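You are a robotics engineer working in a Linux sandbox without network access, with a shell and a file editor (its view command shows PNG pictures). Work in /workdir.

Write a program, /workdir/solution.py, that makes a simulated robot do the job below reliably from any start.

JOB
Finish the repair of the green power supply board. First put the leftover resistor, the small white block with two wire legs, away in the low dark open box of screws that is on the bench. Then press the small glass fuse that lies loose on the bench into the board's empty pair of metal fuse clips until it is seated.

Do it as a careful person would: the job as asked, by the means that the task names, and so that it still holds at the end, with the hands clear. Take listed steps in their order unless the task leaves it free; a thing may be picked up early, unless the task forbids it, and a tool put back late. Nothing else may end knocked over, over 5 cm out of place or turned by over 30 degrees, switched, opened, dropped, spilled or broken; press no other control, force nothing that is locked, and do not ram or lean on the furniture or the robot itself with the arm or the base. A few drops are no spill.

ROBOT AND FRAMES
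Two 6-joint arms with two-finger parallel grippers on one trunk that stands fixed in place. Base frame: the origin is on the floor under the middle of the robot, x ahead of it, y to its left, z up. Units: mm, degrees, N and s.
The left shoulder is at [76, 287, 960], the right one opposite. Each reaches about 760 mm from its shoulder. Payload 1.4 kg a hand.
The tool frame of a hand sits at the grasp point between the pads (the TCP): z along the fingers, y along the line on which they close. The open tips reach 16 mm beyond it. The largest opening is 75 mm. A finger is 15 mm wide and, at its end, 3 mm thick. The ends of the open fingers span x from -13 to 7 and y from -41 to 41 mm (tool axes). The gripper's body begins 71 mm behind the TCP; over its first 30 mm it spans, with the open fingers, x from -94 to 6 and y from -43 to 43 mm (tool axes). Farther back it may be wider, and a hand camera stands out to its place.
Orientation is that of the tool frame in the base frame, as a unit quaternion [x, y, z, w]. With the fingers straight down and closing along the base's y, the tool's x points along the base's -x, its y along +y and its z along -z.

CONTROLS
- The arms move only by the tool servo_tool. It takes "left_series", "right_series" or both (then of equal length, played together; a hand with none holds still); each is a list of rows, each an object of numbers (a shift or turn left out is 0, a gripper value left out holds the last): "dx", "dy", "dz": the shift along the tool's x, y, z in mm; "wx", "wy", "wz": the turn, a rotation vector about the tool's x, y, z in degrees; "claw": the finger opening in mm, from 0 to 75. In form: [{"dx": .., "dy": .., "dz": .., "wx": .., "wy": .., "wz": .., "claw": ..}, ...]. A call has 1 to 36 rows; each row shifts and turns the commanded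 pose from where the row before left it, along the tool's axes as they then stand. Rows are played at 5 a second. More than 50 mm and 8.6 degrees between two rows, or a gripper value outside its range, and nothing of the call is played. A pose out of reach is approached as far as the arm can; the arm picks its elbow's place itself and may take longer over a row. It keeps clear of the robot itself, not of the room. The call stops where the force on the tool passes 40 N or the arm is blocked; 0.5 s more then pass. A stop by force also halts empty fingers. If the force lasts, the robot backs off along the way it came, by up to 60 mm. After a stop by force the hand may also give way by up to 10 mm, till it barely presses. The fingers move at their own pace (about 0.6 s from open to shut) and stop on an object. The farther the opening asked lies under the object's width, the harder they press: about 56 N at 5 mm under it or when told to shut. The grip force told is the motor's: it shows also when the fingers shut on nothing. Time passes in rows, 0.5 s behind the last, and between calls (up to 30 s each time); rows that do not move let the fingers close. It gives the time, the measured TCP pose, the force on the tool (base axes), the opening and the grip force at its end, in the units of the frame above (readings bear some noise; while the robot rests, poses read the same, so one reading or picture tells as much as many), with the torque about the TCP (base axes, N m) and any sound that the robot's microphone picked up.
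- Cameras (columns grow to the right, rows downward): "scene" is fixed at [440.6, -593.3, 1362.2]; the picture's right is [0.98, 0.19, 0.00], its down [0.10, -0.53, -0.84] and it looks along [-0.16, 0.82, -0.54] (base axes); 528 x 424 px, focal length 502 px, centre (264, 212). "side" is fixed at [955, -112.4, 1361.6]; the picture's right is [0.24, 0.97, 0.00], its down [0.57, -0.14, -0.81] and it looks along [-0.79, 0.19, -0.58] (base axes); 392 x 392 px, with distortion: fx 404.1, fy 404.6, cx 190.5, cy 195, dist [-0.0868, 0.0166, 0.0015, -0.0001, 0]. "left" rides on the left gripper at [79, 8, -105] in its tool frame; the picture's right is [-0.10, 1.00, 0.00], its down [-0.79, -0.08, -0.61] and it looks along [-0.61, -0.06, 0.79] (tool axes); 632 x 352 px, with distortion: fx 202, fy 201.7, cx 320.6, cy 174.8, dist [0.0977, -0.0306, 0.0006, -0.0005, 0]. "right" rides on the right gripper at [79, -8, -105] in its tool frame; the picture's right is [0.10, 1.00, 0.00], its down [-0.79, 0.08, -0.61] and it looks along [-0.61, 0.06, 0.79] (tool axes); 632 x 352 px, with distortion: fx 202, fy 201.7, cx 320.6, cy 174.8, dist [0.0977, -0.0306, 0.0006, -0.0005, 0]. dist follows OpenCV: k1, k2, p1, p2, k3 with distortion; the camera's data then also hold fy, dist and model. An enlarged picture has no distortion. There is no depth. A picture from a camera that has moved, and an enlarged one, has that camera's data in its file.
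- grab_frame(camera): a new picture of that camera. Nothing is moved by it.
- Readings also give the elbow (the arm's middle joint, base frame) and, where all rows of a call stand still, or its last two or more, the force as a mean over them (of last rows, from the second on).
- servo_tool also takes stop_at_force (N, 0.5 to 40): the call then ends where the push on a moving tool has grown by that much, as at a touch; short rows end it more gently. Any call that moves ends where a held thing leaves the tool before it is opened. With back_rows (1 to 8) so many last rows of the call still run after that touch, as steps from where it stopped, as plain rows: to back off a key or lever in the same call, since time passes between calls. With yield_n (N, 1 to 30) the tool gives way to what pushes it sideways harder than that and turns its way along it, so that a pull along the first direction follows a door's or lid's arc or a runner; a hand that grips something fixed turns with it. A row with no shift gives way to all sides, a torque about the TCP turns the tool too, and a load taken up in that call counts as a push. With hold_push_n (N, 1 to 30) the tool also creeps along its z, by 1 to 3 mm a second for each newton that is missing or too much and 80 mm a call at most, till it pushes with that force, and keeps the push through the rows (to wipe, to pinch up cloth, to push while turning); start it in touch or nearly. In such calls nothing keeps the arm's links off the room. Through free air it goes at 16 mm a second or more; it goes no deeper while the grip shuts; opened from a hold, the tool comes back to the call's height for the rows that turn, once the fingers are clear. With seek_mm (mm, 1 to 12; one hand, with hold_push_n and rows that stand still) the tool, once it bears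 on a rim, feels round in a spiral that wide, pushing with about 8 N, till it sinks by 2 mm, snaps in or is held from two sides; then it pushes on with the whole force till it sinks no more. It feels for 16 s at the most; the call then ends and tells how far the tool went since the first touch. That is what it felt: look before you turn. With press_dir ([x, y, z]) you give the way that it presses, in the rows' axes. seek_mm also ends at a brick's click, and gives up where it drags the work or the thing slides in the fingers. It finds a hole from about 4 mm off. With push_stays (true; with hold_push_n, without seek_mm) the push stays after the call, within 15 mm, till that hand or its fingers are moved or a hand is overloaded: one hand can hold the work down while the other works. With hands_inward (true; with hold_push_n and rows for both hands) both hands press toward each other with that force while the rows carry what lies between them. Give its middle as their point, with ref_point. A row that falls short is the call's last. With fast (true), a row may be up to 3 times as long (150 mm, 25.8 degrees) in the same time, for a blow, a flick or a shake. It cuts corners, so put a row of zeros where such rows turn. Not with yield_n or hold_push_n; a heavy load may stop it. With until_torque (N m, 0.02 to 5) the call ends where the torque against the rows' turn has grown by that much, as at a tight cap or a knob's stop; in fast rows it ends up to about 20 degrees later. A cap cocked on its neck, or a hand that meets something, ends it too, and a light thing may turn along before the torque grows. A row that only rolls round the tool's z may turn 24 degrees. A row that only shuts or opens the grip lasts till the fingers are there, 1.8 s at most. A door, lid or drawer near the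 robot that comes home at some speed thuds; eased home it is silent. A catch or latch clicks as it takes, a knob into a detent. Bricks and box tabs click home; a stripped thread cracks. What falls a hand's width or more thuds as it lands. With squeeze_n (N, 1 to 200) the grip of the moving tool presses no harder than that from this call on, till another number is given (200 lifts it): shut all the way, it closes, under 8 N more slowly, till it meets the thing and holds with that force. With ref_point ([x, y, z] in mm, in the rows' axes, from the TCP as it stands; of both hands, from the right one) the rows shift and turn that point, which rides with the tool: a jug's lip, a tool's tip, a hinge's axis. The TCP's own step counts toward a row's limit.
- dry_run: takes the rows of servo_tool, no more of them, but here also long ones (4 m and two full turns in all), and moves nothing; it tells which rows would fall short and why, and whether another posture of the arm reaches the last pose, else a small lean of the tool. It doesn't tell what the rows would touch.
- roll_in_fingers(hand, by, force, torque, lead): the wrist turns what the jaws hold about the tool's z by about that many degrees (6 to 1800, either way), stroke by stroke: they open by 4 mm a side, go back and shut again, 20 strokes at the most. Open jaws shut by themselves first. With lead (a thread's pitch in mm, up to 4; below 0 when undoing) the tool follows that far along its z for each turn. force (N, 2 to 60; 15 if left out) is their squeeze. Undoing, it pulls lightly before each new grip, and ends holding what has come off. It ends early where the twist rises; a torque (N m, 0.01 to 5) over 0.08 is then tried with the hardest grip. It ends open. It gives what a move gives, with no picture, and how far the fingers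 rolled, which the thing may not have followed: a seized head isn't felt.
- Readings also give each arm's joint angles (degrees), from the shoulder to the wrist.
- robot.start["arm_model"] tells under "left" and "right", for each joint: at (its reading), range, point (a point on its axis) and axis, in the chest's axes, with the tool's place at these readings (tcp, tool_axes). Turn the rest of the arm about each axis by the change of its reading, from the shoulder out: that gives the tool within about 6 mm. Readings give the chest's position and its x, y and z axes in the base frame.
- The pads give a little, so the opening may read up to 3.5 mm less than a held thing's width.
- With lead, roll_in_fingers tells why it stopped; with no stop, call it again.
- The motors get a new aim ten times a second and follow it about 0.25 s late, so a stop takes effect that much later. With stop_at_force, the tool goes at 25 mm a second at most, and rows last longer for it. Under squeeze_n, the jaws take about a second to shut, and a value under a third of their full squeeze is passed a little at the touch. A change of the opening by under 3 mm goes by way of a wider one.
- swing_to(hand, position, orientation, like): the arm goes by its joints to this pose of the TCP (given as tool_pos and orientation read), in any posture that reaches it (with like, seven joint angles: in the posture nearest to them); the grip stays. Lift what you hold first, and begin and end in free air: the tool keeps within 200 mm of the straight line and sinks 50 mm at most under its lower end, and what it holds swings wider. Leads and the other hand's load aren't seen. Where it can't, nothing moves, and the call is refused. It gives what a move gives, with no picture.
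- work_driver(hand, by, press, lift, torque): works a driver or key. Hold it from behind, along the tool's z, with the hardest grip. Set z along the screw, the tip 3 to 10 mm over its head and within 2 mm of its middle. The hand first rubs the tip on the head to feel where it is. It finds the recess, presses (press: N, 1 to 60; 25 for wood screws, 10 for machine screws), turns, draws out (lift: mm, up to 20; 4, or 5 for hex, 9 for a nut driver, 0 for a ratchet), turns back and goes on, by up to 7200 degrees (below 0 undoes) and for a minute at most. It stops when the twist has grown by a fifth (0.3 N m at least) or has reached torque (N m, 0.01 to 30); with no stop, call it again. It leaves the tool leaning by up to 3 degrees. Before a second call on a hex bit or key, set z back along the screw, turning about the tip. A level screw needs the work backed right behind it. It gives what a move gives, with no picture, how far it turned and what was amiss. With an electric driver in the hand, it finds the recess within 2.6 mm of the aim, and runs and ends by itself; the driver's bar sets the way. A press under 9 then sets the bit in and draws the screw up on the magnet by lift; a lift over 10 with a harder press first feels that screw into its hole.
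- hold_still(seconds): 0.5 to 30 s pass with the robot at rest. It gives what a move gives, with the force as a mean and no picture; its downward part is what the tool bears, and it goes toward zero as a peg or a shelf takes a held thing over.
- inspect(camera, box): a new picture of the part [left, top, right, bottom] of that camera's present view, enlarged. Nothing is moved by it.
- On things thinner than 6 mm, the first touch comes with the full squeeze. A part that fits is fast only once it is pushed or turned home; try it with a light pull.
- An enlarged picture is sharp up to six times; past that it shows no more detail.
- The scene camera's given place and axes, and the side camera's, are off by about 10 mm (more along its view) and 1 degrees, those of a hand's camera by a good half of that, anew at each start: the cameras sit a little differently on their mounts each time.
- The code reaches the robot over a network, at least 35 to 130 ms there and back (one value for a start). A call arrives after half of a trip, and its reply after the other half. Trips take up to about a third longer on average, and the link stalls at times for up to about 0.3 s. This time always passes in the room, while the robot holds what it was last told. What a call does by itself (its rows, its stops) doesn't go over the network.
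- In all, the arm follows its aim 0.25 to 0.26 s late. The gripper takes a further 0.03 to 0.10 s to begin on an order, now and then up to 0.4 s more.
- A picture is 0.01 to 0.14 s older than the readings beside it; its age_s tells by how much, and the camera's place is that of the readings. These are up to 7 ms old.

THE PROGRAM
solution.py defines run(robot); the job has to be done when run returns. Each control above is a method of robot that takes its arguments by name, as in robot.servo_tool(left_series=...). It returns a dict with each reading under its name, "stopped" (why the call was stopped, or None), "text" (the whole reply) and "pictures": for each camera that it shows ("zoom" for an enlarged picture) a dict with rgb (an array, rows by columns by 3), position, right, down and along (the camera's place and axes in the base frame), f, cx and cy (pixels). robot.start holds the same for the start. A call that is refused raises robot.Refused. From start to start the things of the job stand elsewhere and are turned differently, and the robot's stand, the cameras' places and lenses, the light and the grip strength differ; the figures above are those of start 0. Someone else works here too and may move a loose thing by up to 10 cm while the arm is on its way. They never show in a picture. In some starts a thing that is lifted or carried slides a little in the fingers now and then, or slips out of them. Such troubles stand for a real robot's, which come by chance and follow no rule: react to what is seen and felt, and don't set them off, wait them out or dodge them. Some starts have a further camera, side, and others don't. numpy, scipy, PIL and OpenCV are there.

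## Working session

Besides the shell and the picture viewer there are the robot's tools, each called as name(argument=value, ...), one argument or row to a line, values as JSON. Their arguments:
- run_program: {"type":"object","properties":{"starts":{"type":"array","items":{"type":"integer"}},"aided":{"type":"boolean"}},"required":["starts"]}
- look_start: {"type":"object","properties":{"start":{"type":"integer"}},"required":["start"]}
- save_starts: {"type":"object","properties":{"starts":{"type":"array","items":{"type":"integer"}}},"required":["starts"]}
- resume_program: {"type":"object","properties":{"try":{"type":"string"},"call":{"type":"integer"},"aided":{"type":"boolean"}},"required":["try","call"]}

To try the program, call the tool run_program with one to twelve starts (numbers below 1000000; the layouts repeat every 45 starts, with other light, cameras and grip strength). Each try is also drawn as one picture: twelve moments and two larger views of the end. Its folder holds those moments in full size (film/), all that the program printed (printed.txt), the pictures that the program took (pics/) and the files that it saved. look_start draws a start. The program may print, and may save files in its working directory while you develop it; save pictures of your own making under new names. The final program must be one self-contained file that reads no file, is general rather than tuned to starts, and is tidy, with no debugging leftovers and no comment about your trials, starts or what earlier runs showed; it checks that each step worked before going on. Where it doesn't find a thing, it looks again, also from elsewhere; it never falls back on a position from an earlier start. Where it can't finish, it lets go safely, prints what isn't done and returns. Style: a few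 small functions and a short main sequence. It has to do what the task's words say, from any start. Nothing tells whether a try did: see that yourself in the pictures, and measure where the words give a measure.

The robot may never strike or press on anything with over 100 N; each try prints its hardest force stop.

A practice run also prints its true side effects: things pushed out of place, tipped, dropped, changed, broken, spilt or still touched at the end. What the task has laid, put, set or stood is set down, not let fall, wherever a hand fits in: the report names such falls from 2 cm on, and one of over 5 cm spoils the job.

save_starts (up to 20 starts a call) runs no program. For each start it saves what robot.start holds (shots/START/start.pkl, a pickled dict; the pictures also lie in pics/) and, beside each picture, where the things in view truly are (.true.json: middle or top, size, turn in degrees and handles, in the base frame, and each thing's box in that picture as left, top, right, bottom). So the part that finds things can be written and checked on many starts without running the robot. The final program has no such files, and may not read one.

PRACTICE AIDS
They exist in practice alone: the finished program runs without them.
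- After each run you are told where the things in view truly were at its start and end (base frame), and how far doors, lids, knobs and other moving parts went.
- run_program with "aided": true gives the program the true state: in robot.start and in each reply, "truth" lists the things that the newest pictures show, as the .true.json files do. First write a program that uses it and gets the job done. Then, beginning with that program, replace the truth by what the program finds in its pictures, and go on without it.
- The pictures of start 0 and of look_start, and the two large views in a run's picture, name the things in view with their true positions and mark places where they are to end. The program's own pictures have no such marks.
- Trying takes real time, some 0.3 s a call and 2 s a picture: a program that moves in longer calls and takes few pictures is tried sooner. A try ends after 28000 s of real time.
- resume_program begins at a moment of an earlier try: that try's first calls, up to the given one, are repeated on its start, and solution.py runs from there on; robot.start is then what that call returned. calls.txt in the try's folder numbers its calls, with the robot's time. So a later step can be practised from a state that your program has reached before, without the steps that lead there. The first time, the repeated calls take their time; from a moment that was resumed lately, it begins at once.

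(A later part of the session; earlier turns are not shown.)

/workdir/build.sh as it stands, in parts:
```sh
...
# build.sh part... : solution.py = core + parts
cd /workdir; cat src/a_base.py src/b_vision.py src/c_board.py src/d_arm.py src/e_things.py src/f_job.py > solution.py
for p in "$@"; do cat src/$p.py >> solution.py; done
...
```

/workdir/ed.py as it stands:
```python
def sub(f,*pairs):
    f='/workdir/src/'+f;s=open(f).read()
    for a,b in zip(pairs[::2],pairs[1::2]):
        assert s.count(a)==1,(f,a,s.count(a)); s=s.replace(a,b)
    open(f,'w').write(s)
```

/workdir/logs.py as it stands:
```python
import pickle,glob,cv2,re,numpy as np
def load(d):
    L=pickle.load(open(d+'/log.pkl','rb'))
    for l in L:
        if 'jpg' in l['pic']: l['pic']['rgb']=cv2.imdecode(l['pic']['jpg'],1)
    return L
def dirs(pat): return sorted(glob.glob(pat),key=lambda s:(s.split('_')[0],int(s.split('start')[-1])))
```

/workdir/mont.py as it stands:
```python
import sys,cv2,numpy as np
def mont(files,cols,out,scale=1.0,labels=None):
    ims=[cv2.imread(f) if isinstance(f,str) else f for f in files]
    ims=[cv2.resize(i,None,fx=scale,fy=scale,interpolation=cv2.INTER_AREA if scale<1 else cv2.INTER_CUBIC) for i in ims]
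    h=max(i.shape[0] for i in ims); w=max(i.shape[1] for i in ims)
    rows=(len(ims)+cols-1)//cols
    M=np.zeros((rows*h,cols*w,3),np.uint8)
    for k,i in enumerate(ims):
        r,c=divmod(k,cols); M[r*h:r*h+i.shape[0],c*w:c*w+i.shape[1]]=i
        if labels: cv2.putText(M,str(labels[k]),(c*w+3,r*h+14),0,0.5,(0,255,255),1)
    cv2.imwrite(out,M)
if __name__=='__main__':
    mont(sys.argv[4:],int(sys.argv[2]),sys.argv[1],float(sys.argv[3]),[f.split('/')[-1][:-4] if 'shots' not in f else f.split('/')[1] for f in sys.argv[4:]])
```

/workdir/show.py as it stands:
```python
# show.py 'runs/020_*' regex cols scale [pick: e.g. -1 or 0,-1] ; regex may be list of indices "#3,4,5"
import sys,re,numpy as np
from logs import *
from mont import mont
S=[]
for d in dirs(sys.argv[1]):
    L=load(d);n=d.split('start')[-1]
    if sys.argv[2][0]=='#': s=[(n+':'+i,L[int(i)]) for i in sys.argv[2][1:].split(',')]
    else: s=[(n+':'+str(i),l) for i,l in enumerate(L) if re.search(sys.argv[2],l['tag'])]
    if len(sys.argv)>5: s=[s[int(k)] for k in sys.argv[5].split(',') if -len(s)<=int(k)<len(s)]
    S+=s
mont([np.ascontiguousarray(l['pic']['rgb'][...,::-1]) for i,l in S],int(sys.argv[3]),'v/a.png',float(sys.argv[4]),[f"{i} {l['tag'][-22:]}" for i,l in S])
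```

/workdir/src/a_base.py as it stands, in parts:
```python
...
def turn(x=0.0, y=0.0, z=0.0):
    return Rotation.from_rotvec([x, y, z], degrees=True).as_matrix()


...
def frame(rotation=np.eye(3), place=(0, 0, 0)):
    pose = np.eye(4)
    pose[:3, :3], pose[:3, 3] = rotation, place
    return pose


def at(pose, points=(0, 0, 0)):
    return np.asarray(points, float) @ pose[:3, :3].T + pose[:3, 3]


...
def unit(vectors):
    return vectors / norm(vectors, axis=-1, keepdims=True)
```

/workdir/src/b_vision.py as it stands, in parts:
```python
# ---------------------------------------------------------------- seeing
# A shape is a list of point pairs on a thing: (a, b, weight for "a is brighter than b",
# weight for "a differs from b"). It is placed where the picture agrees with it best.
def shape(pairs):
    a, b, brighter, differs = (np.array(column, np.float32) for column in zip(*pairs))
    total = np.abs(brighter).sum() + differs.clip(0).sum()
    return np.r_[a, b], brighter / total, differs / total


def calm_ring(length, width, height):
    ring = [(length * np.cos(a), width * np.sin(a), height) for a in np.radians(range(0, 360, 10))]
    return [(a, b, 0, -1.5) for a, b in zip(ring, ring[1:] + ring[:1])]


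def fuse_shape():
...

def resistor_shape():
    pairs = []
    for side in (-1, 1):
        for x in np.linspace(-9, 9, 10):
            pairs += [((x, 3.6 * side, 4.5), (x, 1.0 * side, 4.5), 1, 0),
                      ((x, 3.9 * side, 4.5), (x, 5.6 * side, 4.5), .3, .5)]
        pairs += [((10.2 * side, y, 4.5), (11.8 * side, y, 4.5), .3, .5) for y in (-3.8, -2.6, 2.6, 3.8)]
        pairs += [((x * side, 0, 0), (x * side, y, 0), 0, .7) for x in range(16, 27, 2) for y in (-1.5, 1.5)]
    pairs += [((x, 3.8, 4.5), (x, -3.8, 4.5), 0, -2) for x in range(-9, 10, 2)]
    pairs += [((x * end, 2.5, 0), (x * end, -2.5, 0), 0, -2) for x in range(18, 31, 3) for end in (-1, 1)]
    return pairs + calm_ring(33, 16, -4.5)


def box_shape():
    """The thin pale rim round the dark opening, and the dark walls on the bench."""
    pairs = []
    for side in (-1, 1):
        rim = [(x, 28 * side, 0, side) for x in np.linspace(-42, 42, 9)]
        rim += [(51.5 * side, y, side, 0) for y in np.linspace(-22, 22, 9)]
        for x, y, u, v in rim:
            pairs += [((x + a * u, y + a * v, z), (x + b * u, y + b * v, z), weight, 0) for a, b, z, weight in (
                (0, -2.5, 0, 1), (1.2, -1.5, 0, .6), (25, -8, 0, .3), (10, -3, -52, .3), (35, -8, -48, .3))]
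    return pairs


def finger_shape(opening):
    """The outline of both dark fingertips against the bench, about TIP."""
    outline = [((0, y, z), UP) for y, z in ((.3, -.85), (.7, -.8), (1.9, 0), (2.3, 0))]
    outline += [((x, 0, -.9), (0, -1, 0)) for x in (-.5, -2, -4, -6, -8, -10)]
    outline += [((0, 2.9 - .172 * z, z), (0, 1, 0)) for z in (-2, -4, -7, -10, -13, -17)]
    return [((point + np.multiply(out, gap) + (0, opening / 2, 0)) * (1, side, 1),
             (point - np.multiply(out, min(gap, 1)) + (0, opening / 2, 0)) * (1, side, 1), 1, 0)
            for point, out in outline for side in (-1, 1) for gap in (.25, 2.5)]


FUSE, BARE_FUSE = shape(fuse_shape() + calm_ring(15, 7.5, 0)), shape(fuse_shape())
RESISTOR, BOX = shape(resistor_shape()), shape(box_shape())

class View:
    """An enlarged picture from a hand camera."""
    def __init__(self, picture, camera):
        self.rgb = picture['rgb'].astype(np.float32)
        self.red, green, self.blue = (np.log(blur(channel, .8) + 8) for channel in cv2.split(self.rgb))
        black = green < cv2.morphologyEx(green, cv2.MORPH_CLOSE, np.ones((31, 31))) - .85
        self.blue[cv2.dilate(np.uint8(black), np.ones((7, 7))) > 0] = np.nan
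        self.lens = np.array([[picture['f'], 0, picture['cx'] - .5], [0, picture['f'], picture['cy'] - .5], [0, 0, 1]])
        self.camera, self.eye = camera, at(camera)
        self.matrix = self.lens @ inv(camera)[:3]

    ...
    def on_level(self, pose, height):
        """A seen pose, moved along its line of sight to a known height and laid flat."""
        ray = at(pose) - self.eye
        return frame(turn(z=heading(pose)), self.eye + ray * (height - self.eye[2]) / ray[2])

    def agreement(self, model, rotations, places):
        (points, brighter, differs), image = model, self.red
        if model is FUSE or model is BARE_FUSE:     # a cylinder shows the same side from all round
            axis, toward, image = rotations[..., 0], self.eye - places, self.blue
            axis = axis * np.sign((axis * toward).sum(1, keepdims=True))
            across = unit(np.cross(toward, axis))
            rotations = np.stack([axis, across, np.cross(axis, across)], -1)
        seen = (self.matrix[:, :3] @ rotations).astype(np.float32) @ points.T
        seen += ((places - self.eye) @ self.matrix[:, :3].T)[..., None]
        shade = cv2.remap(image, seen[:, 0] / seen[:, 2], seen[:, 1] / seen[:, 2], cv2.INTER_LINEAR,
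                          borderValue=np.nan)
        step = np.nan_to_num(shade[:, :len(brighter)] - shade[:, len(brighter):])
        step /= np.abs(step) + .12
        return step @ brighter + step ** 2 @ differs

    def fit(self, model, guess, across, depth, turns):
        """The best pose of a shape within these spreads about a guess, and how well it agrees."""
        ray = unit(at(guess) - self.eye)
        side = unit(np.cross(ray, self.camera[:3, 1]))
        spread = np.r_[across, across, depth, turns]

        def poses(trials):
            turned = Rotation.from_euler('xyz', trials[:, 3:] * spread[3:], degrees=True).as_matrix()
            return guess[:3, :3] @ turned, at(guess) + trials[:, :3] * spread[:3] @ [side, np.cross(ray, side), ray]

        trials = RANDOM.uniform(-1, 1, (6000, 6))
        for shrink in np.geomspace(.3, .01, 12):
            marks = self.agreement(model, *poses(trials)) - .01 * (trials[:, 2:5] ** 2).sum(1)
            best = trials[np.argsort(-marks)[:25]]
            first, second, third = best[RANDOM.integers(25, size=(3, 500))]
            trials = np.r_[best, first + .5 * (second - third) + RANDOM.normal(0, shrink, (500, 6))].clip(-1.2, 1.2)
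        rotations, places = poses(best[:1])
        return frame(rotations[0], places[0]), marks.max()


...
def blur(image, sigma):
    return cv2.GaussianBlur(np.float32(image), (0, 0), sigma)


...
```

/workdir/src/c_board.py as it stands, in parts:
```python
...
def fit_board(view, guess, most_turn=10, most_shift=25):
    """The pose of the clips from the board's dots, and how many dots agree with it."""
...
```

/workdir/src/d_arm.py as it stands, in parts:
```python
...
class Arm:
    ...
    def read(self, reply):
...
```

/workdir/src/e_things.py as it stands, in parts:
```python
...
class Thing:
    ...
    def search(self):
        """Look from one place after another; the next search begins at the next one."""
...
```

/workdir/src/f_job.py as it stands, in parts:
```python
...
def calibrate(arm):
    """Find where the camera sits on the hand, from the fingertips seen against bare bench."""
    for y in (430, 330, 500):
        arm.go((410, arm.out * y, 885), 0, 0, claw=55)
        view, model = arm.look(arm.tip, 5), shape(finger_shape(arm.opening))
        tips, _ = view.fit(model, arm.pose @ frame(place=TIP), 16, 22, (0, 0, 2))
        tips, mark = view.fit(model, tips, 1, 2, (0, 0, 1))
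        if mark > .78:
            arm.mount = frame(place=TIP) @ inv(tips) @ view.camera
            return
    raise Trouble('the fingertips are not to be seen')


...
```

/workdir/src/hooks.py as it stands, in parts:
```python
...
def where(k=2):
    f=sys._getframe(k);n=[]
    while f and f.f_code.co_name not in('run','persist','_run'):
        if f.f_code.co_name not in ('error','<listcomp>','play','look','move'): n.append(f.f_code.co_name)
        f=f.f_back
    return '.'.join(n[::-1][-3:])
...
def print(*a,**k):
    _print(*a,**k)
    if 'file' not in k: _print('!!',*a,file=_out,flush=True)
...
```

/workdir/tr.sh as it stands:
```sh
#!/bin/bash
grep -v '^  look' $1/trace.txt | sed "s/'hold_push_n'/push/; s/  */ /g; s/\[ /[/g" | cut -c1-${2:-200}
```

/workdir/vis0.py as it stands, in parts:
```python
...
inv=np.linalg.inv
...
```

View /workdir/v/a.png

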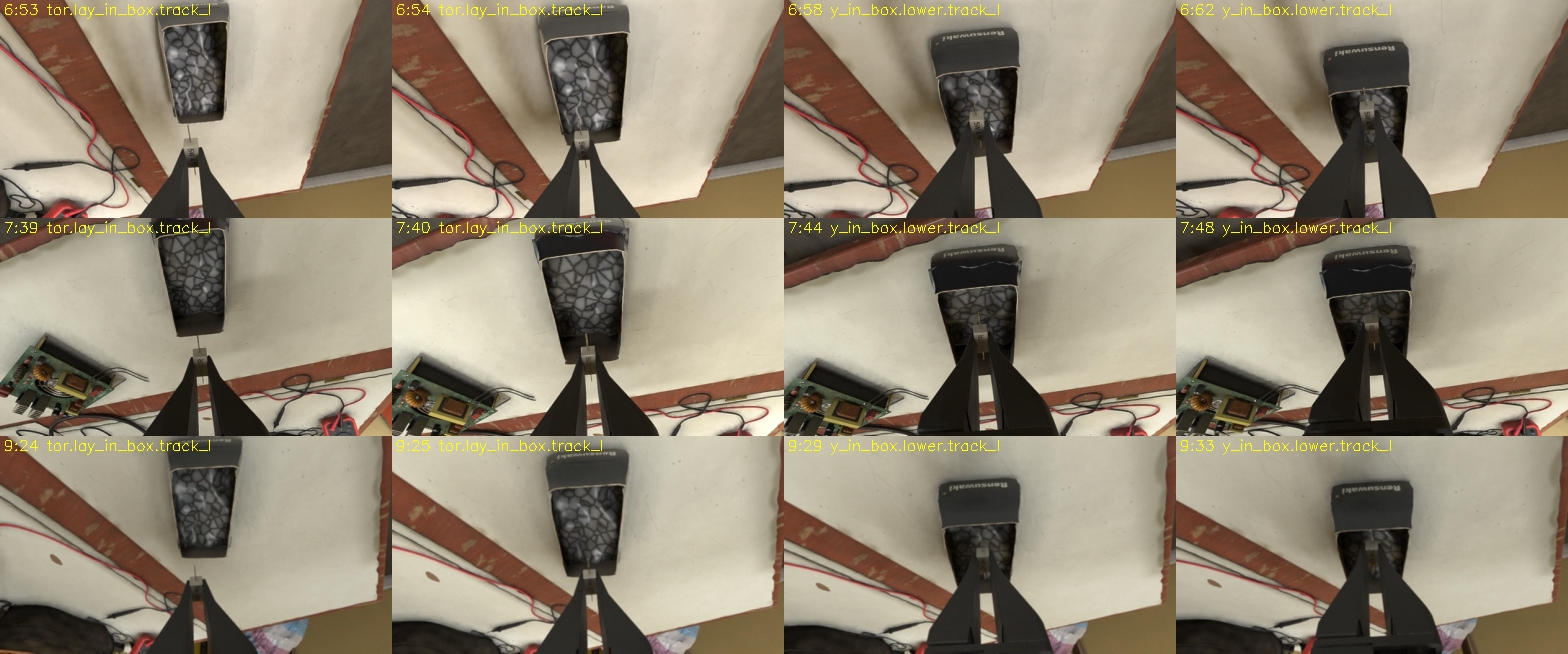

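```bash
cd /workdir; cat > off.py <<'E'
# offline helpers
import sys,os,pickle
from logs import *
from mont import mont
for f in 'a_base b_vision c_board d_arm'.split(): exec(open(f'/workdir/src/{f}.py').read())
np.set_printoptions(precision=1,suppress=True,linewidth=200)
def collect(pat,regex,name):
    out=[]
    for d in dirs(pat):
        T={}
        for i,l in enumerate(load(d)):
            for t in l['truth'] or []: T[t['name']]=t
            if re.search(regex,l['tag']): l=dict(l,T=dict(T),id=d[5:8]+'/'+d.split('start')[-1]+':%d'%i);l['pic'].pop('jpg',0);out.append(l)
    pickle.dump(out,open(f'/tmp/{name}.pkl','wb'));return out
def get(name): return pickle.load(open(f'/tmp/{name}.pkl','rb'))
def px(view,P):
    q=np.c_[np.atleast_2d(P),np.ones(len(np.atleast_2d(P)))]@view.matrix.T;return q[:,:2]/q[:,2:]
def draw(view,lines,im=None):
    im=np.ascontiguousarray(view.rgb.astype(np.uint8)[...,::-1]) if im is None else im
    for P,c in lines: cv2.polylines(im,[np.int32(px(view,P)*16)],True,c,1,cv2.LINE_AA,4)
    return im
E
cat > tb.py <<'E'
from off import *
if not os.path.exists('/tmp/box.pkl'):
    D=collect('runs/02[01]_*','lay_in_box.*track|search.find_l','box')
D=[l for l in get('box') if l['fits'] and l['fits'][0][0]=='BOX' and 'box of wood screws' in l['T']]
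D=[l for l in D if norm(np.array(l['T']['box of wood screws']['centre'])[:2]-l['point'][:2])<60]
tr=[l for l in D if 'track' in l['tag']];se=[l for l in D if 'find' in l['tag']]
D=se+tr[::5];print(len(se),len(D))
def box2(w_in=1,w_out=.6,w_base=.4,w_far=.3,ends=9):
    pairs=[]
    for side in (-1,1):
        rim=[(x,28*side,0,side) for x in np.linspace(-42,42,9)]+[(51.5*side,y,side,0) for y in np.linspace(-22,22,ends)]
        for x,y,u,v in rim:
            pairs+=[((x+a*u,y+a*v,za),(x+b*u,y+b*v,zb),w,0) for a,za,b,zb,w in ((0,0,-4,0,w_in),(0,0,0,-6,w_out),(6,-52,-2,-50,w_base),(30,-52,-8,0,w_far))]
    return shape(pairs)
class V2(View):
    def __init__(s,p,c,k):
        super().__init__(p,c)
        if k: s.red=np.log(blur(cv2.dilate(s.rgb[...,0],cv2.getStructuringElement(cv2.MORPH_ELLIPSE,(k,k))),.8)+8)
def test(model,k,show=False):
    E=[];ims=[]
    for l in D:
        t=l['T']['box of wood screws'];true=frame(turn(z=t['yaw']),(*t['centre'][:2],832));v=V2(l['pic'],l['camera'],k)
        p,m=max((v.fit(model,true@frame(place=(dx,0,0)),25,15,(5,5,8)) for dx in (-12,12)),key=lambda f:f[1])
        e=at(inv(true)@p);s=np.sign(at(inv(true),v.eye)[0]);E.append((e[0]*s,e[1],e[2],m))
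        ims.append(draw(v,[(at(p,[(51.5,28,0),(51.5,-28,0),(-51.5,-28,0),(-51.5,28,0)]),(0,255,0))]))
    E=np.array(E);n=len(se)
    for name,e in (('search',E[:n]),('track',E[n:])): print('  ',name,'along mean %.1f sd %.1f max %.0f n>14: %d'%(e[:,0].mean(),e[:,0].std(),abs(e[:,0]).max(),(abs(e[:,0])>14).sum()),'z %.1f sd %.1f'%(e[:,2].mean(),e[:,2].std()),'marks',(np.percentile(e[:,3],[0,10,50])*100).round())
    return E,ims
if __name__=='__main__':
    print('old');test(BOX,0)
    for k in (0,5): print('new',k);test(box2(),k)
E
time python tb.py
```

```text
39 91
old
   search along mean -4.3 sd 7.5 max 19 n>14: 3 z -3.2 sd 6.4 marks [33. 37. 63.]
   track along mean 0.8 sd 7.6 max 30 n>14: 4 z 2.7 sd 2.7 marks [52. 55. 59.]
new 0
   search along mean -4.5 sd 8.1 max 16 n>14: 6 z -2.2 sd 8.7 marks [29. 34. 62.]
   track along mean 0.8 sd 6.4 max 24 n>14: 2 z 3.5 sd 2.8 marks [52. 55. 59.]
new 5
   search along mean -5.3 sd 6.8 max 15 n>14: 4 z -3.1 sd 6.8 marks [28. 33. 63.]
   track along mean -2.6 sd 6.2 max 23 n>14: 1 z 0.3 sd 2.8 marks [55. 56. 61.]
real	0m43.386s
user	1m17.382s
sys	0m1.104s
```

```bash
cd /workdir; cat > tb2.py <<'E'
from tb import *
E,ims=test(box2(),5)
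n=len(se)
idx=list(np.argsort(E[:n,3])[:8])+list(n+np.argsort(-abs(E[n:,0]))[:8])
mont([ims[i] for i in idx],4,'v/a.png',.62,['%s e%.0f m%.2f'%(D[i]['id'],E[i,0],E[i,3]) for i in idx])
E
python tb2.py
```

```text
39 91
   search along mean -5.3 sd 6.8 max 15 n>14: 5 z -3.3 sd 6.9 marks [28. 33. 63.]
   track along mean -2.6 sd 6.2 max 22 n>14: 1 z 0.3 sd 2.8 marks [56. 56. 61.]
```

View /workdir/v/a.png

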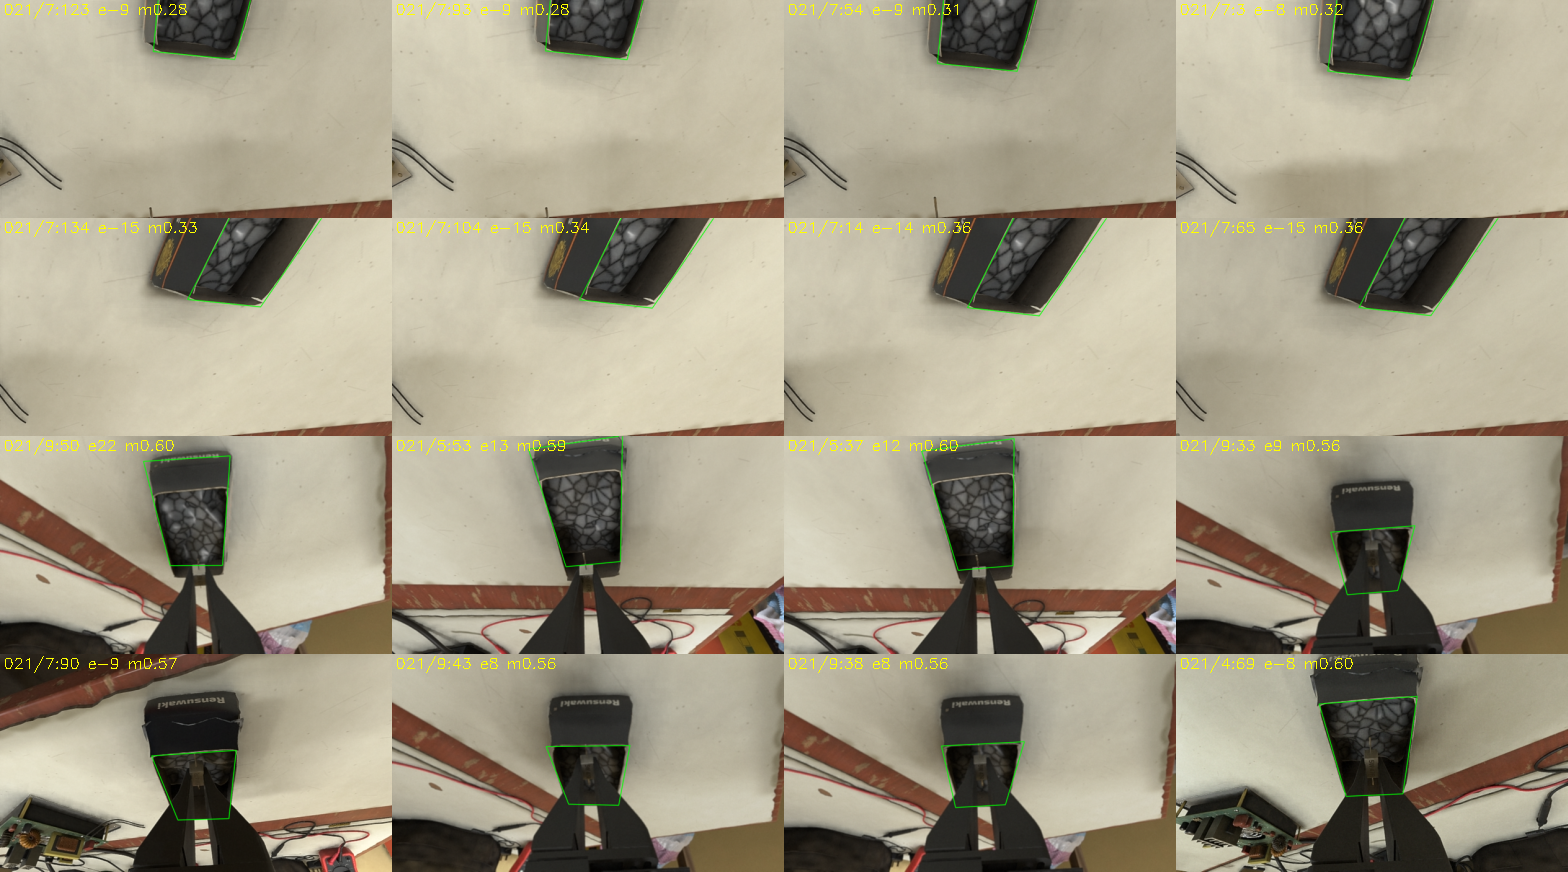

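```bash
cd /workdir; cat > tb3.py <<'E'
import tb
from tb import *
tb.se=[l for l in se if not l['id'].startswith('021/7')]
tb.D=tb.se+[l for l in tr if 'lower' not in l['tag']]+[l for l in tr if 'lower' in l['tag']][::9]
print(len(tb.se),len(tb.D))
for k,kw in ((5,dict(w_out=1,w_base=1,w_far=0,ends=13)),(5,dict(w_out=1,w_base=.6,w_far=.3,ends=13)),(3,dict(w_out=1,w_base=1,w_far=0,ends=13)),(0,dict(w_out=1,w_base=1,w_far=0,ends=13))):
    print(k,kw);test(box2(**kw),k)
E
python tb3.py
```

```text
39 91
23 93
5 {'w_out': 1, 'w_base': 1, 'w_far': 0, 'ends': 13}
   search along mean -2.3 sd 8.0 max 19 n>14: 3 z -4.4 sd 8.9 marks [37. 42. 62.]
   track along mean -3.4 sd 4.1 max 11 n>14: 0 z 1.0 sd 6.8 marks [46. 52. 58.]
5 {'w_out': 1, 'w_base': 0.6, 'w_far': 0.3, 'ends': 13}
   search along mean -1.9 sd 7.1 max 15 n>14: 1 z -3.6 sd 7.9 marks [42. 46. 66.]
   track along mean -3.5 sd 4.6 max 11 n>14: 0 z -0.9 sd 3.8 marks [49. 54. 58.]
3 {'w_out': 1, 'w_base': 1, 'w_far': 0, 'ends': 13}
   search along mean -1.8 sd 7.8 max 15 n>14: 2 z -3.3 sd 9.5 marks [37. 42. 63.]
   track along mean -2.0 sd 4.0 max 12 n>14: 0 z 3.6 sd 7.7 marks [48. 52. 58.]
0 {'w_out': 1, 'w_base': 1, 'w_far': 0, 'ends': 13}
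   search along mean 1.9 sd 8.8 max 23 n>14: 3 z 2.3 sd 9.3 marks [38. 43. 64.]
   track along mean -2.5 sd 7.2 max 31 n>14: 6 z 4.7 sd 9.2 marks [43. 50. 56.]
```

```bash
cd /workdir; echo ==1;./tr.sh runs/021_start1 200 | grep -B6 -m1 '!!' | cut -c1-190; ./tr.sh runs/021_start1 200 | grep -E "lay_in_box.(press|grip|lift)|BOARD" | sed -n '1,9p'| cut -c1-170; echo ==2; ./tr.sh runs/021_start2 200 | grep -B75 -m1 '!!' | grep -v "lower.shift" | sed 's/seat_fuse.//' | cut -c1-170 | awk 'NR%2==0 || !/BOARD/'; echo ==6; ./tr.sh runs/021_start6 200 | grep -B4 '!!' | head -16 | cut -c1-150; python show.py runs/021_start1 'lay_in_clips.*track' 4 .5 0,1,6,-1; cp v/a.png v/b.png; python - <<'E'
from logs import *
from mont import mont
S=[]
L=load('runs/021_start1');k=[i for i,l in enumerate(L) if l['fits'] and l['fits'][-1][0]=='BOARD' and l['fits'][-1][4]<10][0];S+=[('1',k-6,L),('1',k,L)]
L=load('runs/021_start2');S+=[('2',i,L) for i,l in enumerate(L) if l['tag'] in('seat_fuse.press_home_r',) or 'measure' in l['tag']]
L=load('runs/021_start6');S+=[('6',i,L) for i,l in enumerate(L) if l['fits'] and l['fits'][-1][0]=='RESISTOR' and l['fits'][-1][4]<.2 and 'track' in l['tag']][:2]
mont([np.ascontiguousarray(L[i]['pic']['rgb'][...,::-1]) for s,i,L in S],3,'v/a.png',.8,[f'{s}:{i} '+L[i]['tag'][-20:] for s,i,L in S])
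E
```

```text
==1
t88.2 r lay_in_clips.lower.shift d [0.2 -0.2 -3.2] got [1.4 0.3 -0.1] tip [623.5 -44.4 830.8] F [4.7 1.2 -0.7] w 4.2 
 #57 BOARD 11 [628.4 -35. 811.9] yaw 52.2 tip [-10.3 -0.6 19. ] tilts [-4. -39.7 -0.1] fuse [1.5 -0.4 21.6] [0.2 3.3]
t89.2 r lay_in_clips.lower.shift d [-0.7 -0.5 -3.3] got [-0.4 -1.3 -3.7] tip [623.2 -45.2 827.3] F [11.9 4.7 0.4] w 4.2 
 #58 BOARD 12 [628.7 -35.5 812.1] yaw 52.2 tip [-10.8 -0.2 14.9] tilts [-3.9 -39.7 -0. ] fuse [1. -0. 17.5] [0.2 3.3]
t90.1 r lay_in_clips.lower.shift d [-0.4 -0.5 -3. ] got [1. 0.3 -3.6] tip [624.3 -44. 823.6] F [10. 3. -0.3] w 4.2 
 #59 BOARD 9 [629. -35.1 812. ] yaw 52.2 tip [-9.2 -1. 11.4] tilts [-4.3 -40.2 -0.1] fuse [2.6 -0.8 14.1] [0.2 3.8]
!! seat_fuse: the board is not where it was
t42.8 l put_away_resistor.lay_in_box.press d [0. 0. 0.] got [2.3 0.2 -34. ] tip [576.7 215.5 781.7] F [-3.5 -0.9 5.1] w 8.5 {push: 3} 
t44.4 l put_away_resistor.lay_in_box.grip d [0. 0. 0.] got [-0.4 0.4 -0.5] tip [576.3 216. 781.2] F [1.5 -0.9 5.9] w 17.5 
t45.5 l lay_in_box.lift.shift d [0. 0. 73.4] got [-1.7 2.2 40.6] tip [574. 218.2 821.9] F [-0.1 -0.1 -2.1] w 17.5 
t46.5 l lay_in_box.lift.shift d [0. 0. 32.7] got [-4.6 1.1 21.6] tip [569.2 219.3 843.5] F [7.1 -0.8 -3.1] w 17.5 left hand out of reach, approached as far as the arm can
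t47.4 l lay_in_box.lift.shift d [0. 0. 11.] got [5.3 -0.5 18. ] tip [575.2 218.7 861.4] F [5.6 -2.1 -1.2] w 17.5 left hand out of reach, approached as far as the arm can:
 #29 BOARD 16 [628.8 -52.6 806.4] yaw 51.3 tip [-161.6 155.5 155.7] tilts [-9. -7.9 -51.3]
 #47 BOARD 22 [626. -33.8 811.6] yaw 52.2 tip [-25.8 -10.2 87.8] tilts [-5.5 -40.9 -0.7] fuse [-14.1 -10.1 90.7] [-0.1 4.6]
 #48 BOARD 18 [627. -34.1 811.7] yaw 52.2 tip [-10.4 -1.6 49.3] tilts [-4. -39.7 -0.1] fuse [1.4 -1.5 51.9] [0.2 3.3]
 #49 BOARD 19 [626.9 -34. 811.7] yaw 52.2 tip [-10.4 -1.6 49.2] tilts [-4. -39.7 -0.1] fuse [1.4 -1.4 51.9] [0.2 3.3]
==2
 #99 BARE_FUSE 0.41 [388.8 -148.7 792.1] yaw -92.8 moved [1.1 -13.4 11.9] tool [18.8 1.1 16. ]
 #100 BARE_FUSE 0.41 [388.5 -138.9 783.5] yaw -90.5 moved [0.6 -3.6 3.3] tool [11.4 0.8 23.7]
 #101 BARE_FUSE 0.41 [388.5 -136.8 781.9] yaw -90.3 moved [0.2 -1.9 1.8] tool [9. 0. 23.1]
 #102 BARE_FUSE 0.39 [388.4 -132.5 778.8] yaw -89.5 moved [0.1 2.2 -1.4] tool [4.9 -0.7 24.2]
 #103 BARE_FUSE 0.36 [388.7 -132. 778.4] yaw -89.9 moved [0.2 2.2 -1.7] tool [3.5 -0.3 21.8]
 #104 BARE_FUSE 0.35 [389.4 -138.1 782.7] yaw -93.5 moved [0.6 -3.8 2.5] tool [7.7 -0.6 13.1]
t131.2 r pick_up.press d [0. 0. 0.] got [-1.1 -0.2 -2.9] tip [387.8 -136.6 777.3] F [-1.4 -2.3 6.6] w 20.0 {push: 3} 
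 #105 BARE_FUSE 0.33 [389.4 -138. 782.5] yaw -92.8 moved [0.1 -3.2 2.3] tool [6.5 -1.3 11. ]
t133.7 r pick_up.grip d [0. 0. 0.] got [-6.8 -0.4 -0.6] tip [380.9 -137. 777.1] F [-0.4 -1.6 7.4] w 4.1 {'squeeze_n': 20} 
t134.7 r pick_up.lift.shift d [0. 0. 25.2] got [-1.7 -0.9 8.9] tip [379.1 -137.9 786. ] F [0.1 -0.1 -3.2] w 4.1 
t135.6 r pick_up.lift.shift d [0. 0. 16.3] got [1. 0.7 17.4] tip [380.2 -137.2 803.3] F [-1.9 -0.7 -2.7] w 4.1 
 #106 BARE_FUSE 0.39 [381.3 -135.2 806.1] yaw 90.3 moved [0. 0.2 0.2] tool [3.8 -0. 14.7]
t137.1 r rise.lift.shift d [0. 0. 51.2] got [-0.1 0.3 50. ] tip [381.1 -137.3 853.8] F [0.1 0.1 -2.7] w 4.1 
t138.2 r rise.go.travel d [-0.2 0. 46.2] got [1.4 0.7 46.8] tip [382.8 -136.6 900.6] F [2.6 0.3 -1.7] w 4.1 
t140.7 r lay_in_clips.go.travel d [138.6 120.7 -7.6] got [138.8 120. 4.4] tip [521.5 -16. 904.9] F [-12.8 -8.5 -3.2] w 4.1 
 #107 BOARD 25 [517.6 -6.8 813.2] yaw 30.2 tip [-3.6 -9.7 92. ] tilts [-0.3 -25.1 0.2] fuse [-1. -9.7 94.3] [0.2 3.8]
t142.1 r lay_in_clips.go.travel d [-4.6 8.8 -44.2] got [-4.1 8.3 -43.9] tip [516.9 -8.1 861.4] F [-11.4 -7.4 -1.7] w 4.1 
 #108 BOARD 26 [518.7 -6.5 813.6] yaw 30.3 tip [-3.6 -0.3 47.7] tilts [-0.1 -22.5 0. ] fuse [-0.9 -0.3 50. ] [0. 1.2]
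 #110 BOARD 24 [518.7 -6.5 813.6] yaw 30.2 tip [-1.9 -0.2 44.5] tilts [-0.1 -22.7 0. ] fuse [0.7 -0.2 46.7] [0. 1.4]
 #112 BOARD 24 [518.8 -6. 813.7] yaw 30.2 tip [-2.5 0.2 34.5] tilts [-0.1 -22.5 0.1] fuse [0.2 0.2 36.7] [0. 1.2]
 #114 BOARD 23 [519.1 -6.1 813.7] yaw 30.2 tip [-2.3 0.3 29.7] tilts [-0. -22.6 0.1] fuse [0.4 0.3 31.9] [0.1 1.2]
 #116 BOARD 21 [519.5 -6.2 813.5] yaw 30.2 tip [-2.9 0.4 22.8] tilts [-0. -22.5 0.1] fuse [-0.2 0.4 25. ] [0.1 1.1]
 #118 BARE_FUSE 0.32 [521.4 -9.2 834.3] yaw 29.5 moved [0.4 -4.1 -2.7] tool [6.2 -3.8 16.9]
 #120 BOARD 19 [519.7 -6.4 813.8] yaw 30.2 tip [-2.6 0.4 16. ] tilts [-0. -22.5 0.1] fuse [0.1 0.4 18.2] [0.1 1.2]
 #122 BOARD 19 [520.1 -6.1 813.8] yaw 30.2 tip [-2.7 0.5 9.8] tilts [-0. -22.4 0.1] fuse [-0. 0.5 12.1] [0.1 1.1]
 #124 BOARD 18 [520.2 -6.4 813.7] yaw 30.2 tip [-1.9 0.3 4.1] tilts [-0.1 -22.6 0.1] fuse [0.8 0.3 6.4] [0. 1.3]
 #125 BARE_FUSE 0.26 [523.1 -8.4 820.4] yaw 28.8 moved [2.1 -2.8 0.3] tool [3.1 -3.5 14.9]
t158.9 r lay_in_clips.grip d [0. 0. 0.] got [-1.1 -0. -3. ] tip [517.5 -7. 815. ] F [1.5 0.9 0.9] w 13.1 
t160.0 r lay_in_clips.lift.shift d [0. 0. 25.] got [-0.7 -1.5 16.9] tip [516.6 -8.6 831.9] F [4.4 2.2 -0.3] w 13.1 
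t160.9 r lay_in_clips.lift.shift d [0. 0. 8.1] got [-1.7 0.3 5.6] tip [514.8 -8.3 837.5] F [-2.7 -2.3 -1.1] w 13.1 
t162.9 r press_home.grip d [0. 0. 0.] got [1.8 1.2 8.1] tip [517.4 -7.8 845.9] F [-3.5 -2.9 -0.7] w 0.0 
 #127 BOARD 23 [519.7 -7.2 813.9] yaw 30.1 tip [-3.3 0.6 32.1] tilts [-0. -22. 0.1]
 #129 BOARD 24 [520.5 -7.3 813.8] yaw 30.1 tip [-2.3 0.6 23.5] tilts [-0. -21.5 0.1]
 #131 BOARD 22 [520.3 -7.1 814. ] yaw 30.1 tip [2.2 0.5 18.9] tilts [-0. -22.1 0.1]
 #133 BOARD 21 [521. -7.4 814.3] yaw 30.0 tip [0.1 0.5 7.4] tilts [-0. -21.7 0.1]
t172.4 r press_home.press d [0. 0. 0.] got [1.3 1.3 -1. ] tip [522.6 -5.2 820.7] F [3.1 1.9 3.7] w 0.0 {push: 3} 
t175.0 r press_home.press d [0. 0. 0.] got [3.6 2.6 -1.3] tip [526.7 -2.4 819.3] F [4. 1.7 7.5] w 0.0 {push: 8} 
t176.1 r press_home.lift.shift d [0. 0. 40.] got [-5.3 -3.2 13. ] tip [520.7 -6. 832.4] F [-9.5 -5.2 -1.3] w 0.0 
t177.2 r press_home.lift.shift d [0. 0. 27.] got [0.3 -0.4 28.4] tip [521.1 -6.4 860.8] F [-12.6 -8.1 -1.6] w 0.0 
!!  the fuse did not snap in
==6
t13.8 l pick_up.go.travel d [62.6 142.1 -69.7] got [64.8 140.5 -62.3] tip [460.5 284.6 908. ] F [2.8 -0.7 2.3] w 23.9 
 #11 RESISTOR 0.21 [452.7 266.4 798.9] yaw 82.3 moved [-5.2 -19.9 8.4] tool [52.8 6.4 116.4]
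t15.1 l pick_up.go.travel d [-4.6 -12.3 -68.3] got [-5.5 -9.8 -66.7] tip [453.7 274.7 841.1] F [1.9 0.2 2.1] w 23.9 
 #12 RESISTOR 0.11 [448. 276.6 765.1] yaw 82.5 moved [-6.4 4.3 -19.4] tool [25.1 2.2 89.8]
!! put_away_resistor: the resistor is not where it was
--
 #21 RESISTOR 0.13 [508.6 8.1 800.1] yaw 29.4 moved [-15.4 4.1 15.6] tool [-36.8 -213.7 189.5]
 #22 RESISTOR -0.01 [544. 200.1 792. ] yaw 32.3 moved [7. -8.9 7.5] tool [-70.5 -21.6 201.2]
t25.2 l pick_up.go.travel d [24.9 -103.3 -84.6] got [27.3 -105.3 -70.9] tip [470. 118.6 892.4] F [-6.8 3.2 -2.2] w 23.9 
 #23 RESISTOR 0.13 [456.3 112. 764.1] yaw -16.4 moved [-10.9 -8.7 -4.6] tool [54.3 -10. 135.1]
!! put_away_resistor: the resistor is not where it was
--
 #32 RESISTOR 0.25 [462.6 112.5 782.2] yaw -14.5 moved [11.6 -1.5 -2.3] tool [19.9 31.5 194.2]
 #33 RESISTOR 0.14 [584.5 84.1 765.2] yaw -16.7 moved [3.5 4.1 -19.3] tool [-96.6 2.3 233.2]
t30.9 l pick_up.go.travel d [32.8 27.8 -75.1] got [30. 27.4 -73.9] tip [474.3 109.6 885.6] F [-0.6 -0.9 -0.6] w 23.9 
 #34 RESISTOR 0.19 [454.9 113.3 752.2] yaw -15.8 moved [-22.2 3.5 -22.3] tool [60.8 -1.9 139.8]
```

View /workdir/v/a.png

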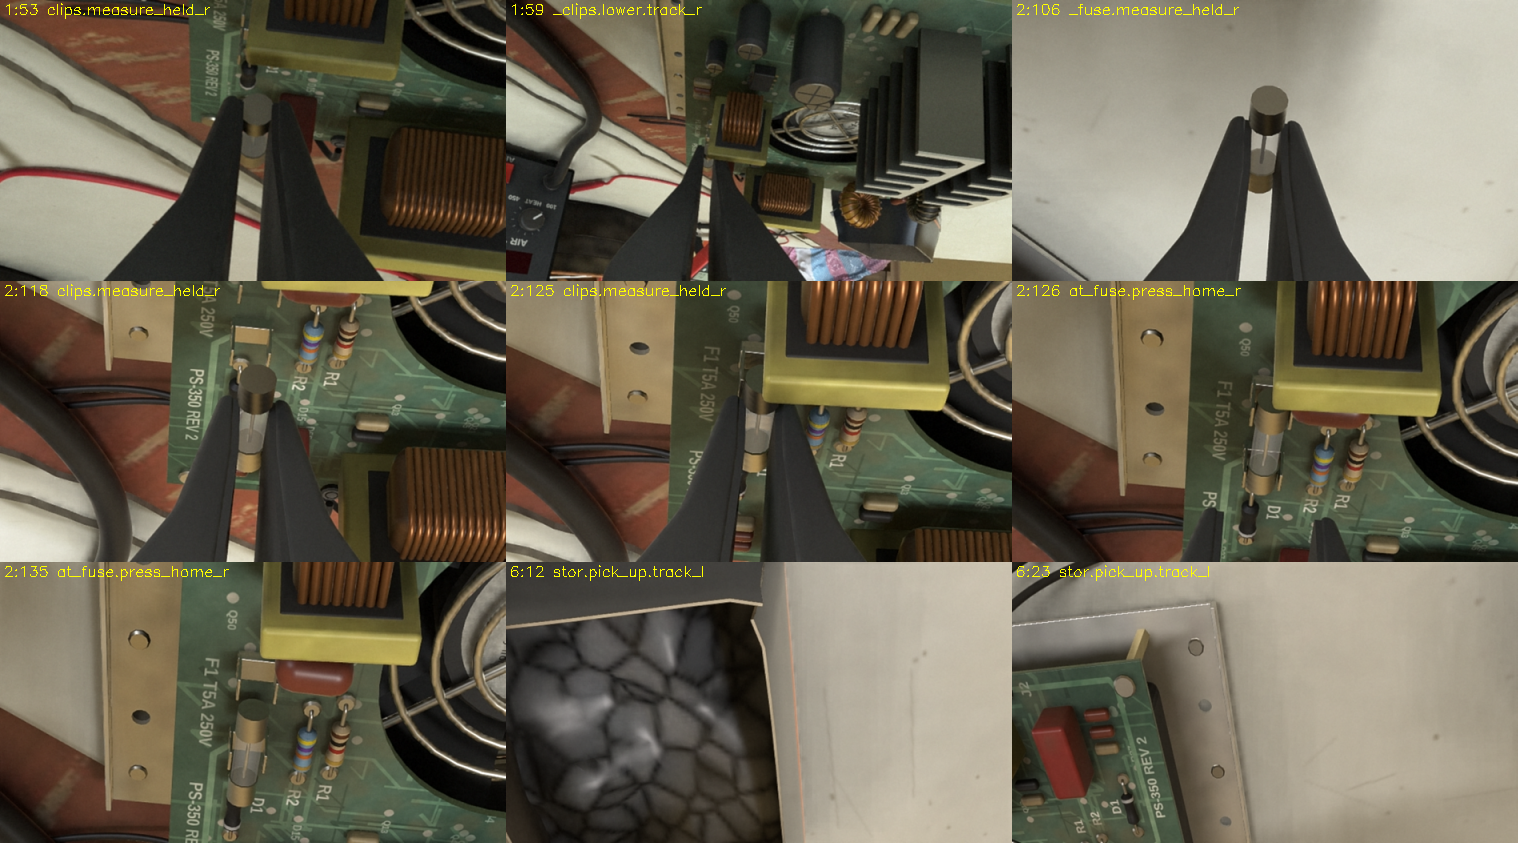

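```bash
cd /workdir; python - <<'E'
s=open('src/b_vision.py').read()
a=s.index("# A shape is a list");b=s.index("def calm_ring")
s=s[:a]+'''
class Shape:
    """Point pairs on a thing: (a, b, weight for "a is brighter than b", weight for "a differs from b").

    A shape is placed where one shade of the picture agrees with it best. A cylinder shows its +z side from all round.
    """

    def __init__(self, pairs, shade='red', cylinder=False):
        a, b, brighter, differs = (np.array(column, np.float32) for column in zip(*pairs))
        total = np.abs(brighter).sum() + differs.clip(0).sum()
        self.points, self.brighter, self.differs = np.r_[a, b], brighter / total, differs / total
        self.shade, self.cylinder = shade, cylinder


'''+s[b:]
a=s.index("def box_shape");b=s.index("def finger_shape")
s=s[:a]+'''def box_shape():
    """The thin pale rim round the dark opening, and the dark walls on the bench."""
    rim = [(x, 28 * side, 0, side) for x in np.linspace(-42, 42, 9) for side in (-1, 1)]
    rim += [(51.5 * side, y, side, 0) for y in np.linspace(-22, 22, 13) for side in (-1, 1)]
    steps = (0, 0, -4, 0, 1), (0, 0, 0, -6, 1), (6, -52, -2, -50, .6), (30, -52, -8, 0, .3)
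    return [((x + a * u, y + a * v, za), (x + b * u, y + b * v, zb), weight, 0)
            for x, y, u, v in rim for a, za, b, zb, weight in steps]


'''+s[b:]
s=s.replace('''def resistor_shape''','''def glass_shape():
    """The fuse over any ground: milky glass between two yellow caps."""
    pairs = []
    for end in (-1, 1):
        for a in np.radians([-45, -28, -12, 12, 28, 45]):
            y, z = 2.6 * np.sin(a), 2.6 * np.cos(a)
            pairs += [((end * (5 - d), y, z), (end * (5 + e), y, z), 1, 0) for d, e in ((.3, .3), (.9, .9), (3, 3.5))]
        pairs += [((x, end * 2, 0), (x, end * 3.3, 0), 1, 0) for x in range(-4, 5, 2)]
    return pairs


def resistor_shape''')
s=s.replace('''FUSE, BARE_FUSE = shape(fuse_shape() + calm_ring(15, 7.5, 0)), shape(fuse_shape())
RESISTOR, BOX = shape(resistor_shape()), shape(box_shape())''','''FUSE, BARE_FUSE = Shape(fuse_shape() + calm_ring(15, 7.5, 0), 'blue', True), Shape(fuse_shape(), 'blue', True)
GLASS, RESISTOR, BOX = Shape(glass_shape(), 'cool', True), Shape(resistor_shape()), Shape(box_shape(), 'thick')''')
s=s.replace('''        self.red, green, self.blue = (np.log(blur(channel, .8) + 8) for channel in cv2.split(self.rgb))
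        black = green < cv2.morphologyEx(green, cv2.MORPH_CLOSE, np.ones((31, 31))) - .85
        self.blue[cv2.dilate(np.uint8(black), np.ones((7, 7))) > 0] = np.nan
''','''        red, green, blue = (np.log(blur(channel, .8) + 8) for channel in cv2.split(self.rgb))
        black = green < cv2.morphologyEx(green, cv2.MORPH_CLOSE, np.ones((31, 31))) - .85
        self.shades = dict(red=red, thick=blur(cv2.dilate(red, np.ones((4, 4))), .6), cool=2 * blue - 1.5 * red,
                           blue=np.where(cv2.dilate(np.uint8(black), np.ones((7, 7))), np.nan, blue))
''')
a=s.index("        (points, brighter, differs), image");b=s.index("    def fit(")
s=s[:a]+'''        if model.cylinder:
            axis, toward = rotations[..., 0], self.eye - places
            axis = axis * np.sign((axis * toward).sum(1, keepdims=True))
            across = unit(np.cross(toward, axis))
            rotations = np.stack([axis, across, np.cross(axis, across)], -1)
        seen = (self.matrix[:, :3] @ rotations).astype(np.float32) @ model.points.T
        seen += ((places - self.eye) @ self.matrix[:, :3].T)[..., None]
        shade = cv2.remap(self.shades[model.shade], seen[:, 0] / seen[:, 2], seen[:, 1] / seen[:, 2],
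                          cv2.INTER_LINEAR, borderValue=np.nan)
        step = np.nan_to_num(np.subtract(*np.hsplit(shade, 2)))
        step /= np.abs(step) + .12
        return step @ model.brighter + step ** 2 @ model.differs

'''+s[b:]
s=s.replace("blur(cv2.dilate(red, np.ones((4, 4))), .6)","np.log(blur(cv2.dilate(self.rgb[..., 0], np.ones((3, 3)), iterations=1), .8) + 8)")
s=s.replace("cv2.dilate(self.rgb[..., 0], np.ones((3, 3)), iterations=1)","cv2.dilate(self.rgb[..., 0], np.ones((5, 5)))")
s=s.replace('''        self.shades = dict(red=red, thick=np.log(blur(cv2.dilate(self.rgb[..., 0], np.ones((5, 5))), .8) + 8), cool=2 * blue - 1.5 * red,
''','''        thick = np.log(blur(cv2.dilate(self.rgb[..., 0], np.ones((5, 5))), .8) + 8)
        self.shades = dict(red=red, thick=thick, cool=2 * blue - 1.5 * red,
''')
open('src/b_vision.py','w').write(s)
from ed import sub
sub('f_job.py',"shape(finger_shape","Shape(finger_shape")
E
cat > tg.py <<'E'
from off import *
D=[]
for d in dirs('runs/02[01]_*'):
    L=load(d);board=None
    for i,l in enumerate(L):
        for f in l['fits']:
            if f[0]=='BOARD' and f[4]>8: board=f[3];bp=l['pose']
        if 'measure' in l['tag'] or l['tag'].endswith('press_home_r'):
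            b=board
            if l['tag'].endswith('press_home_r') and i+1<len(L) and L[i+1]['tag'].endswith('track_r') and 'lower' in L[i+1]['tag']: b=None
            l['pic'].pop('jpg');D.append(dict(l,id=d.split('start')[-1]+':%d'%i,board=board))
pickle.dump(D,open('/tmp/glass.pkl','wb'));print(len(D))
E
cat > tg2.py <<'E'
from off import *
D=get('glass');ims=[];names=[]
for l in D:
    v=View(l['pic'],l['camera'])
    if 'measure' in l['tag']:
        g=l['pose']@l['held'];p,m=v.fit(GLASS,g,7,0,(0,8,2));h=at(inv(l['pose'])@v.on_level(p,g[2,3]))-at(l['held']);txt='%s H%.2f %.1f %.1f'%(l['id'],m,*h[:2])
    else:
        b,n=fit_board(v,l['board'],5,10)
        if n<6: b=l['board']
        g=b@frame(place=(0,0,4.6));p,m=v.fit(GLASS,g,10,0,(0,8,8));e=at(inv(b),v.eye);q=at(inv(b)@p);q=e+(q-e)*(4.6-e[2])/(q[2]-e[2]);txt='%s C%.2f %.1f %.1f n%d'%(l['id'],m,*q[:2],n)
    up=p[:3,2]*np.sign(p[2,2])
    im=draw(v,[(at(p,[(x,2.6*np.cos(a),2.6*np.sin(a)) for a in np.linspace(0,6.28,20)]),(0,255,0)) for x in (-5,5)])
    c=px(v,at(p))[0].astype(int).clip((110,110),(522,241));ims.append(im[c[1]-110:c[1]+110,c[0]-110:c[0]+110].copy());names.append(txt)
mont(ims,8,'v/a.png',.9,names)
E
python tg.py; python tg2.py
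```

```text
40
```

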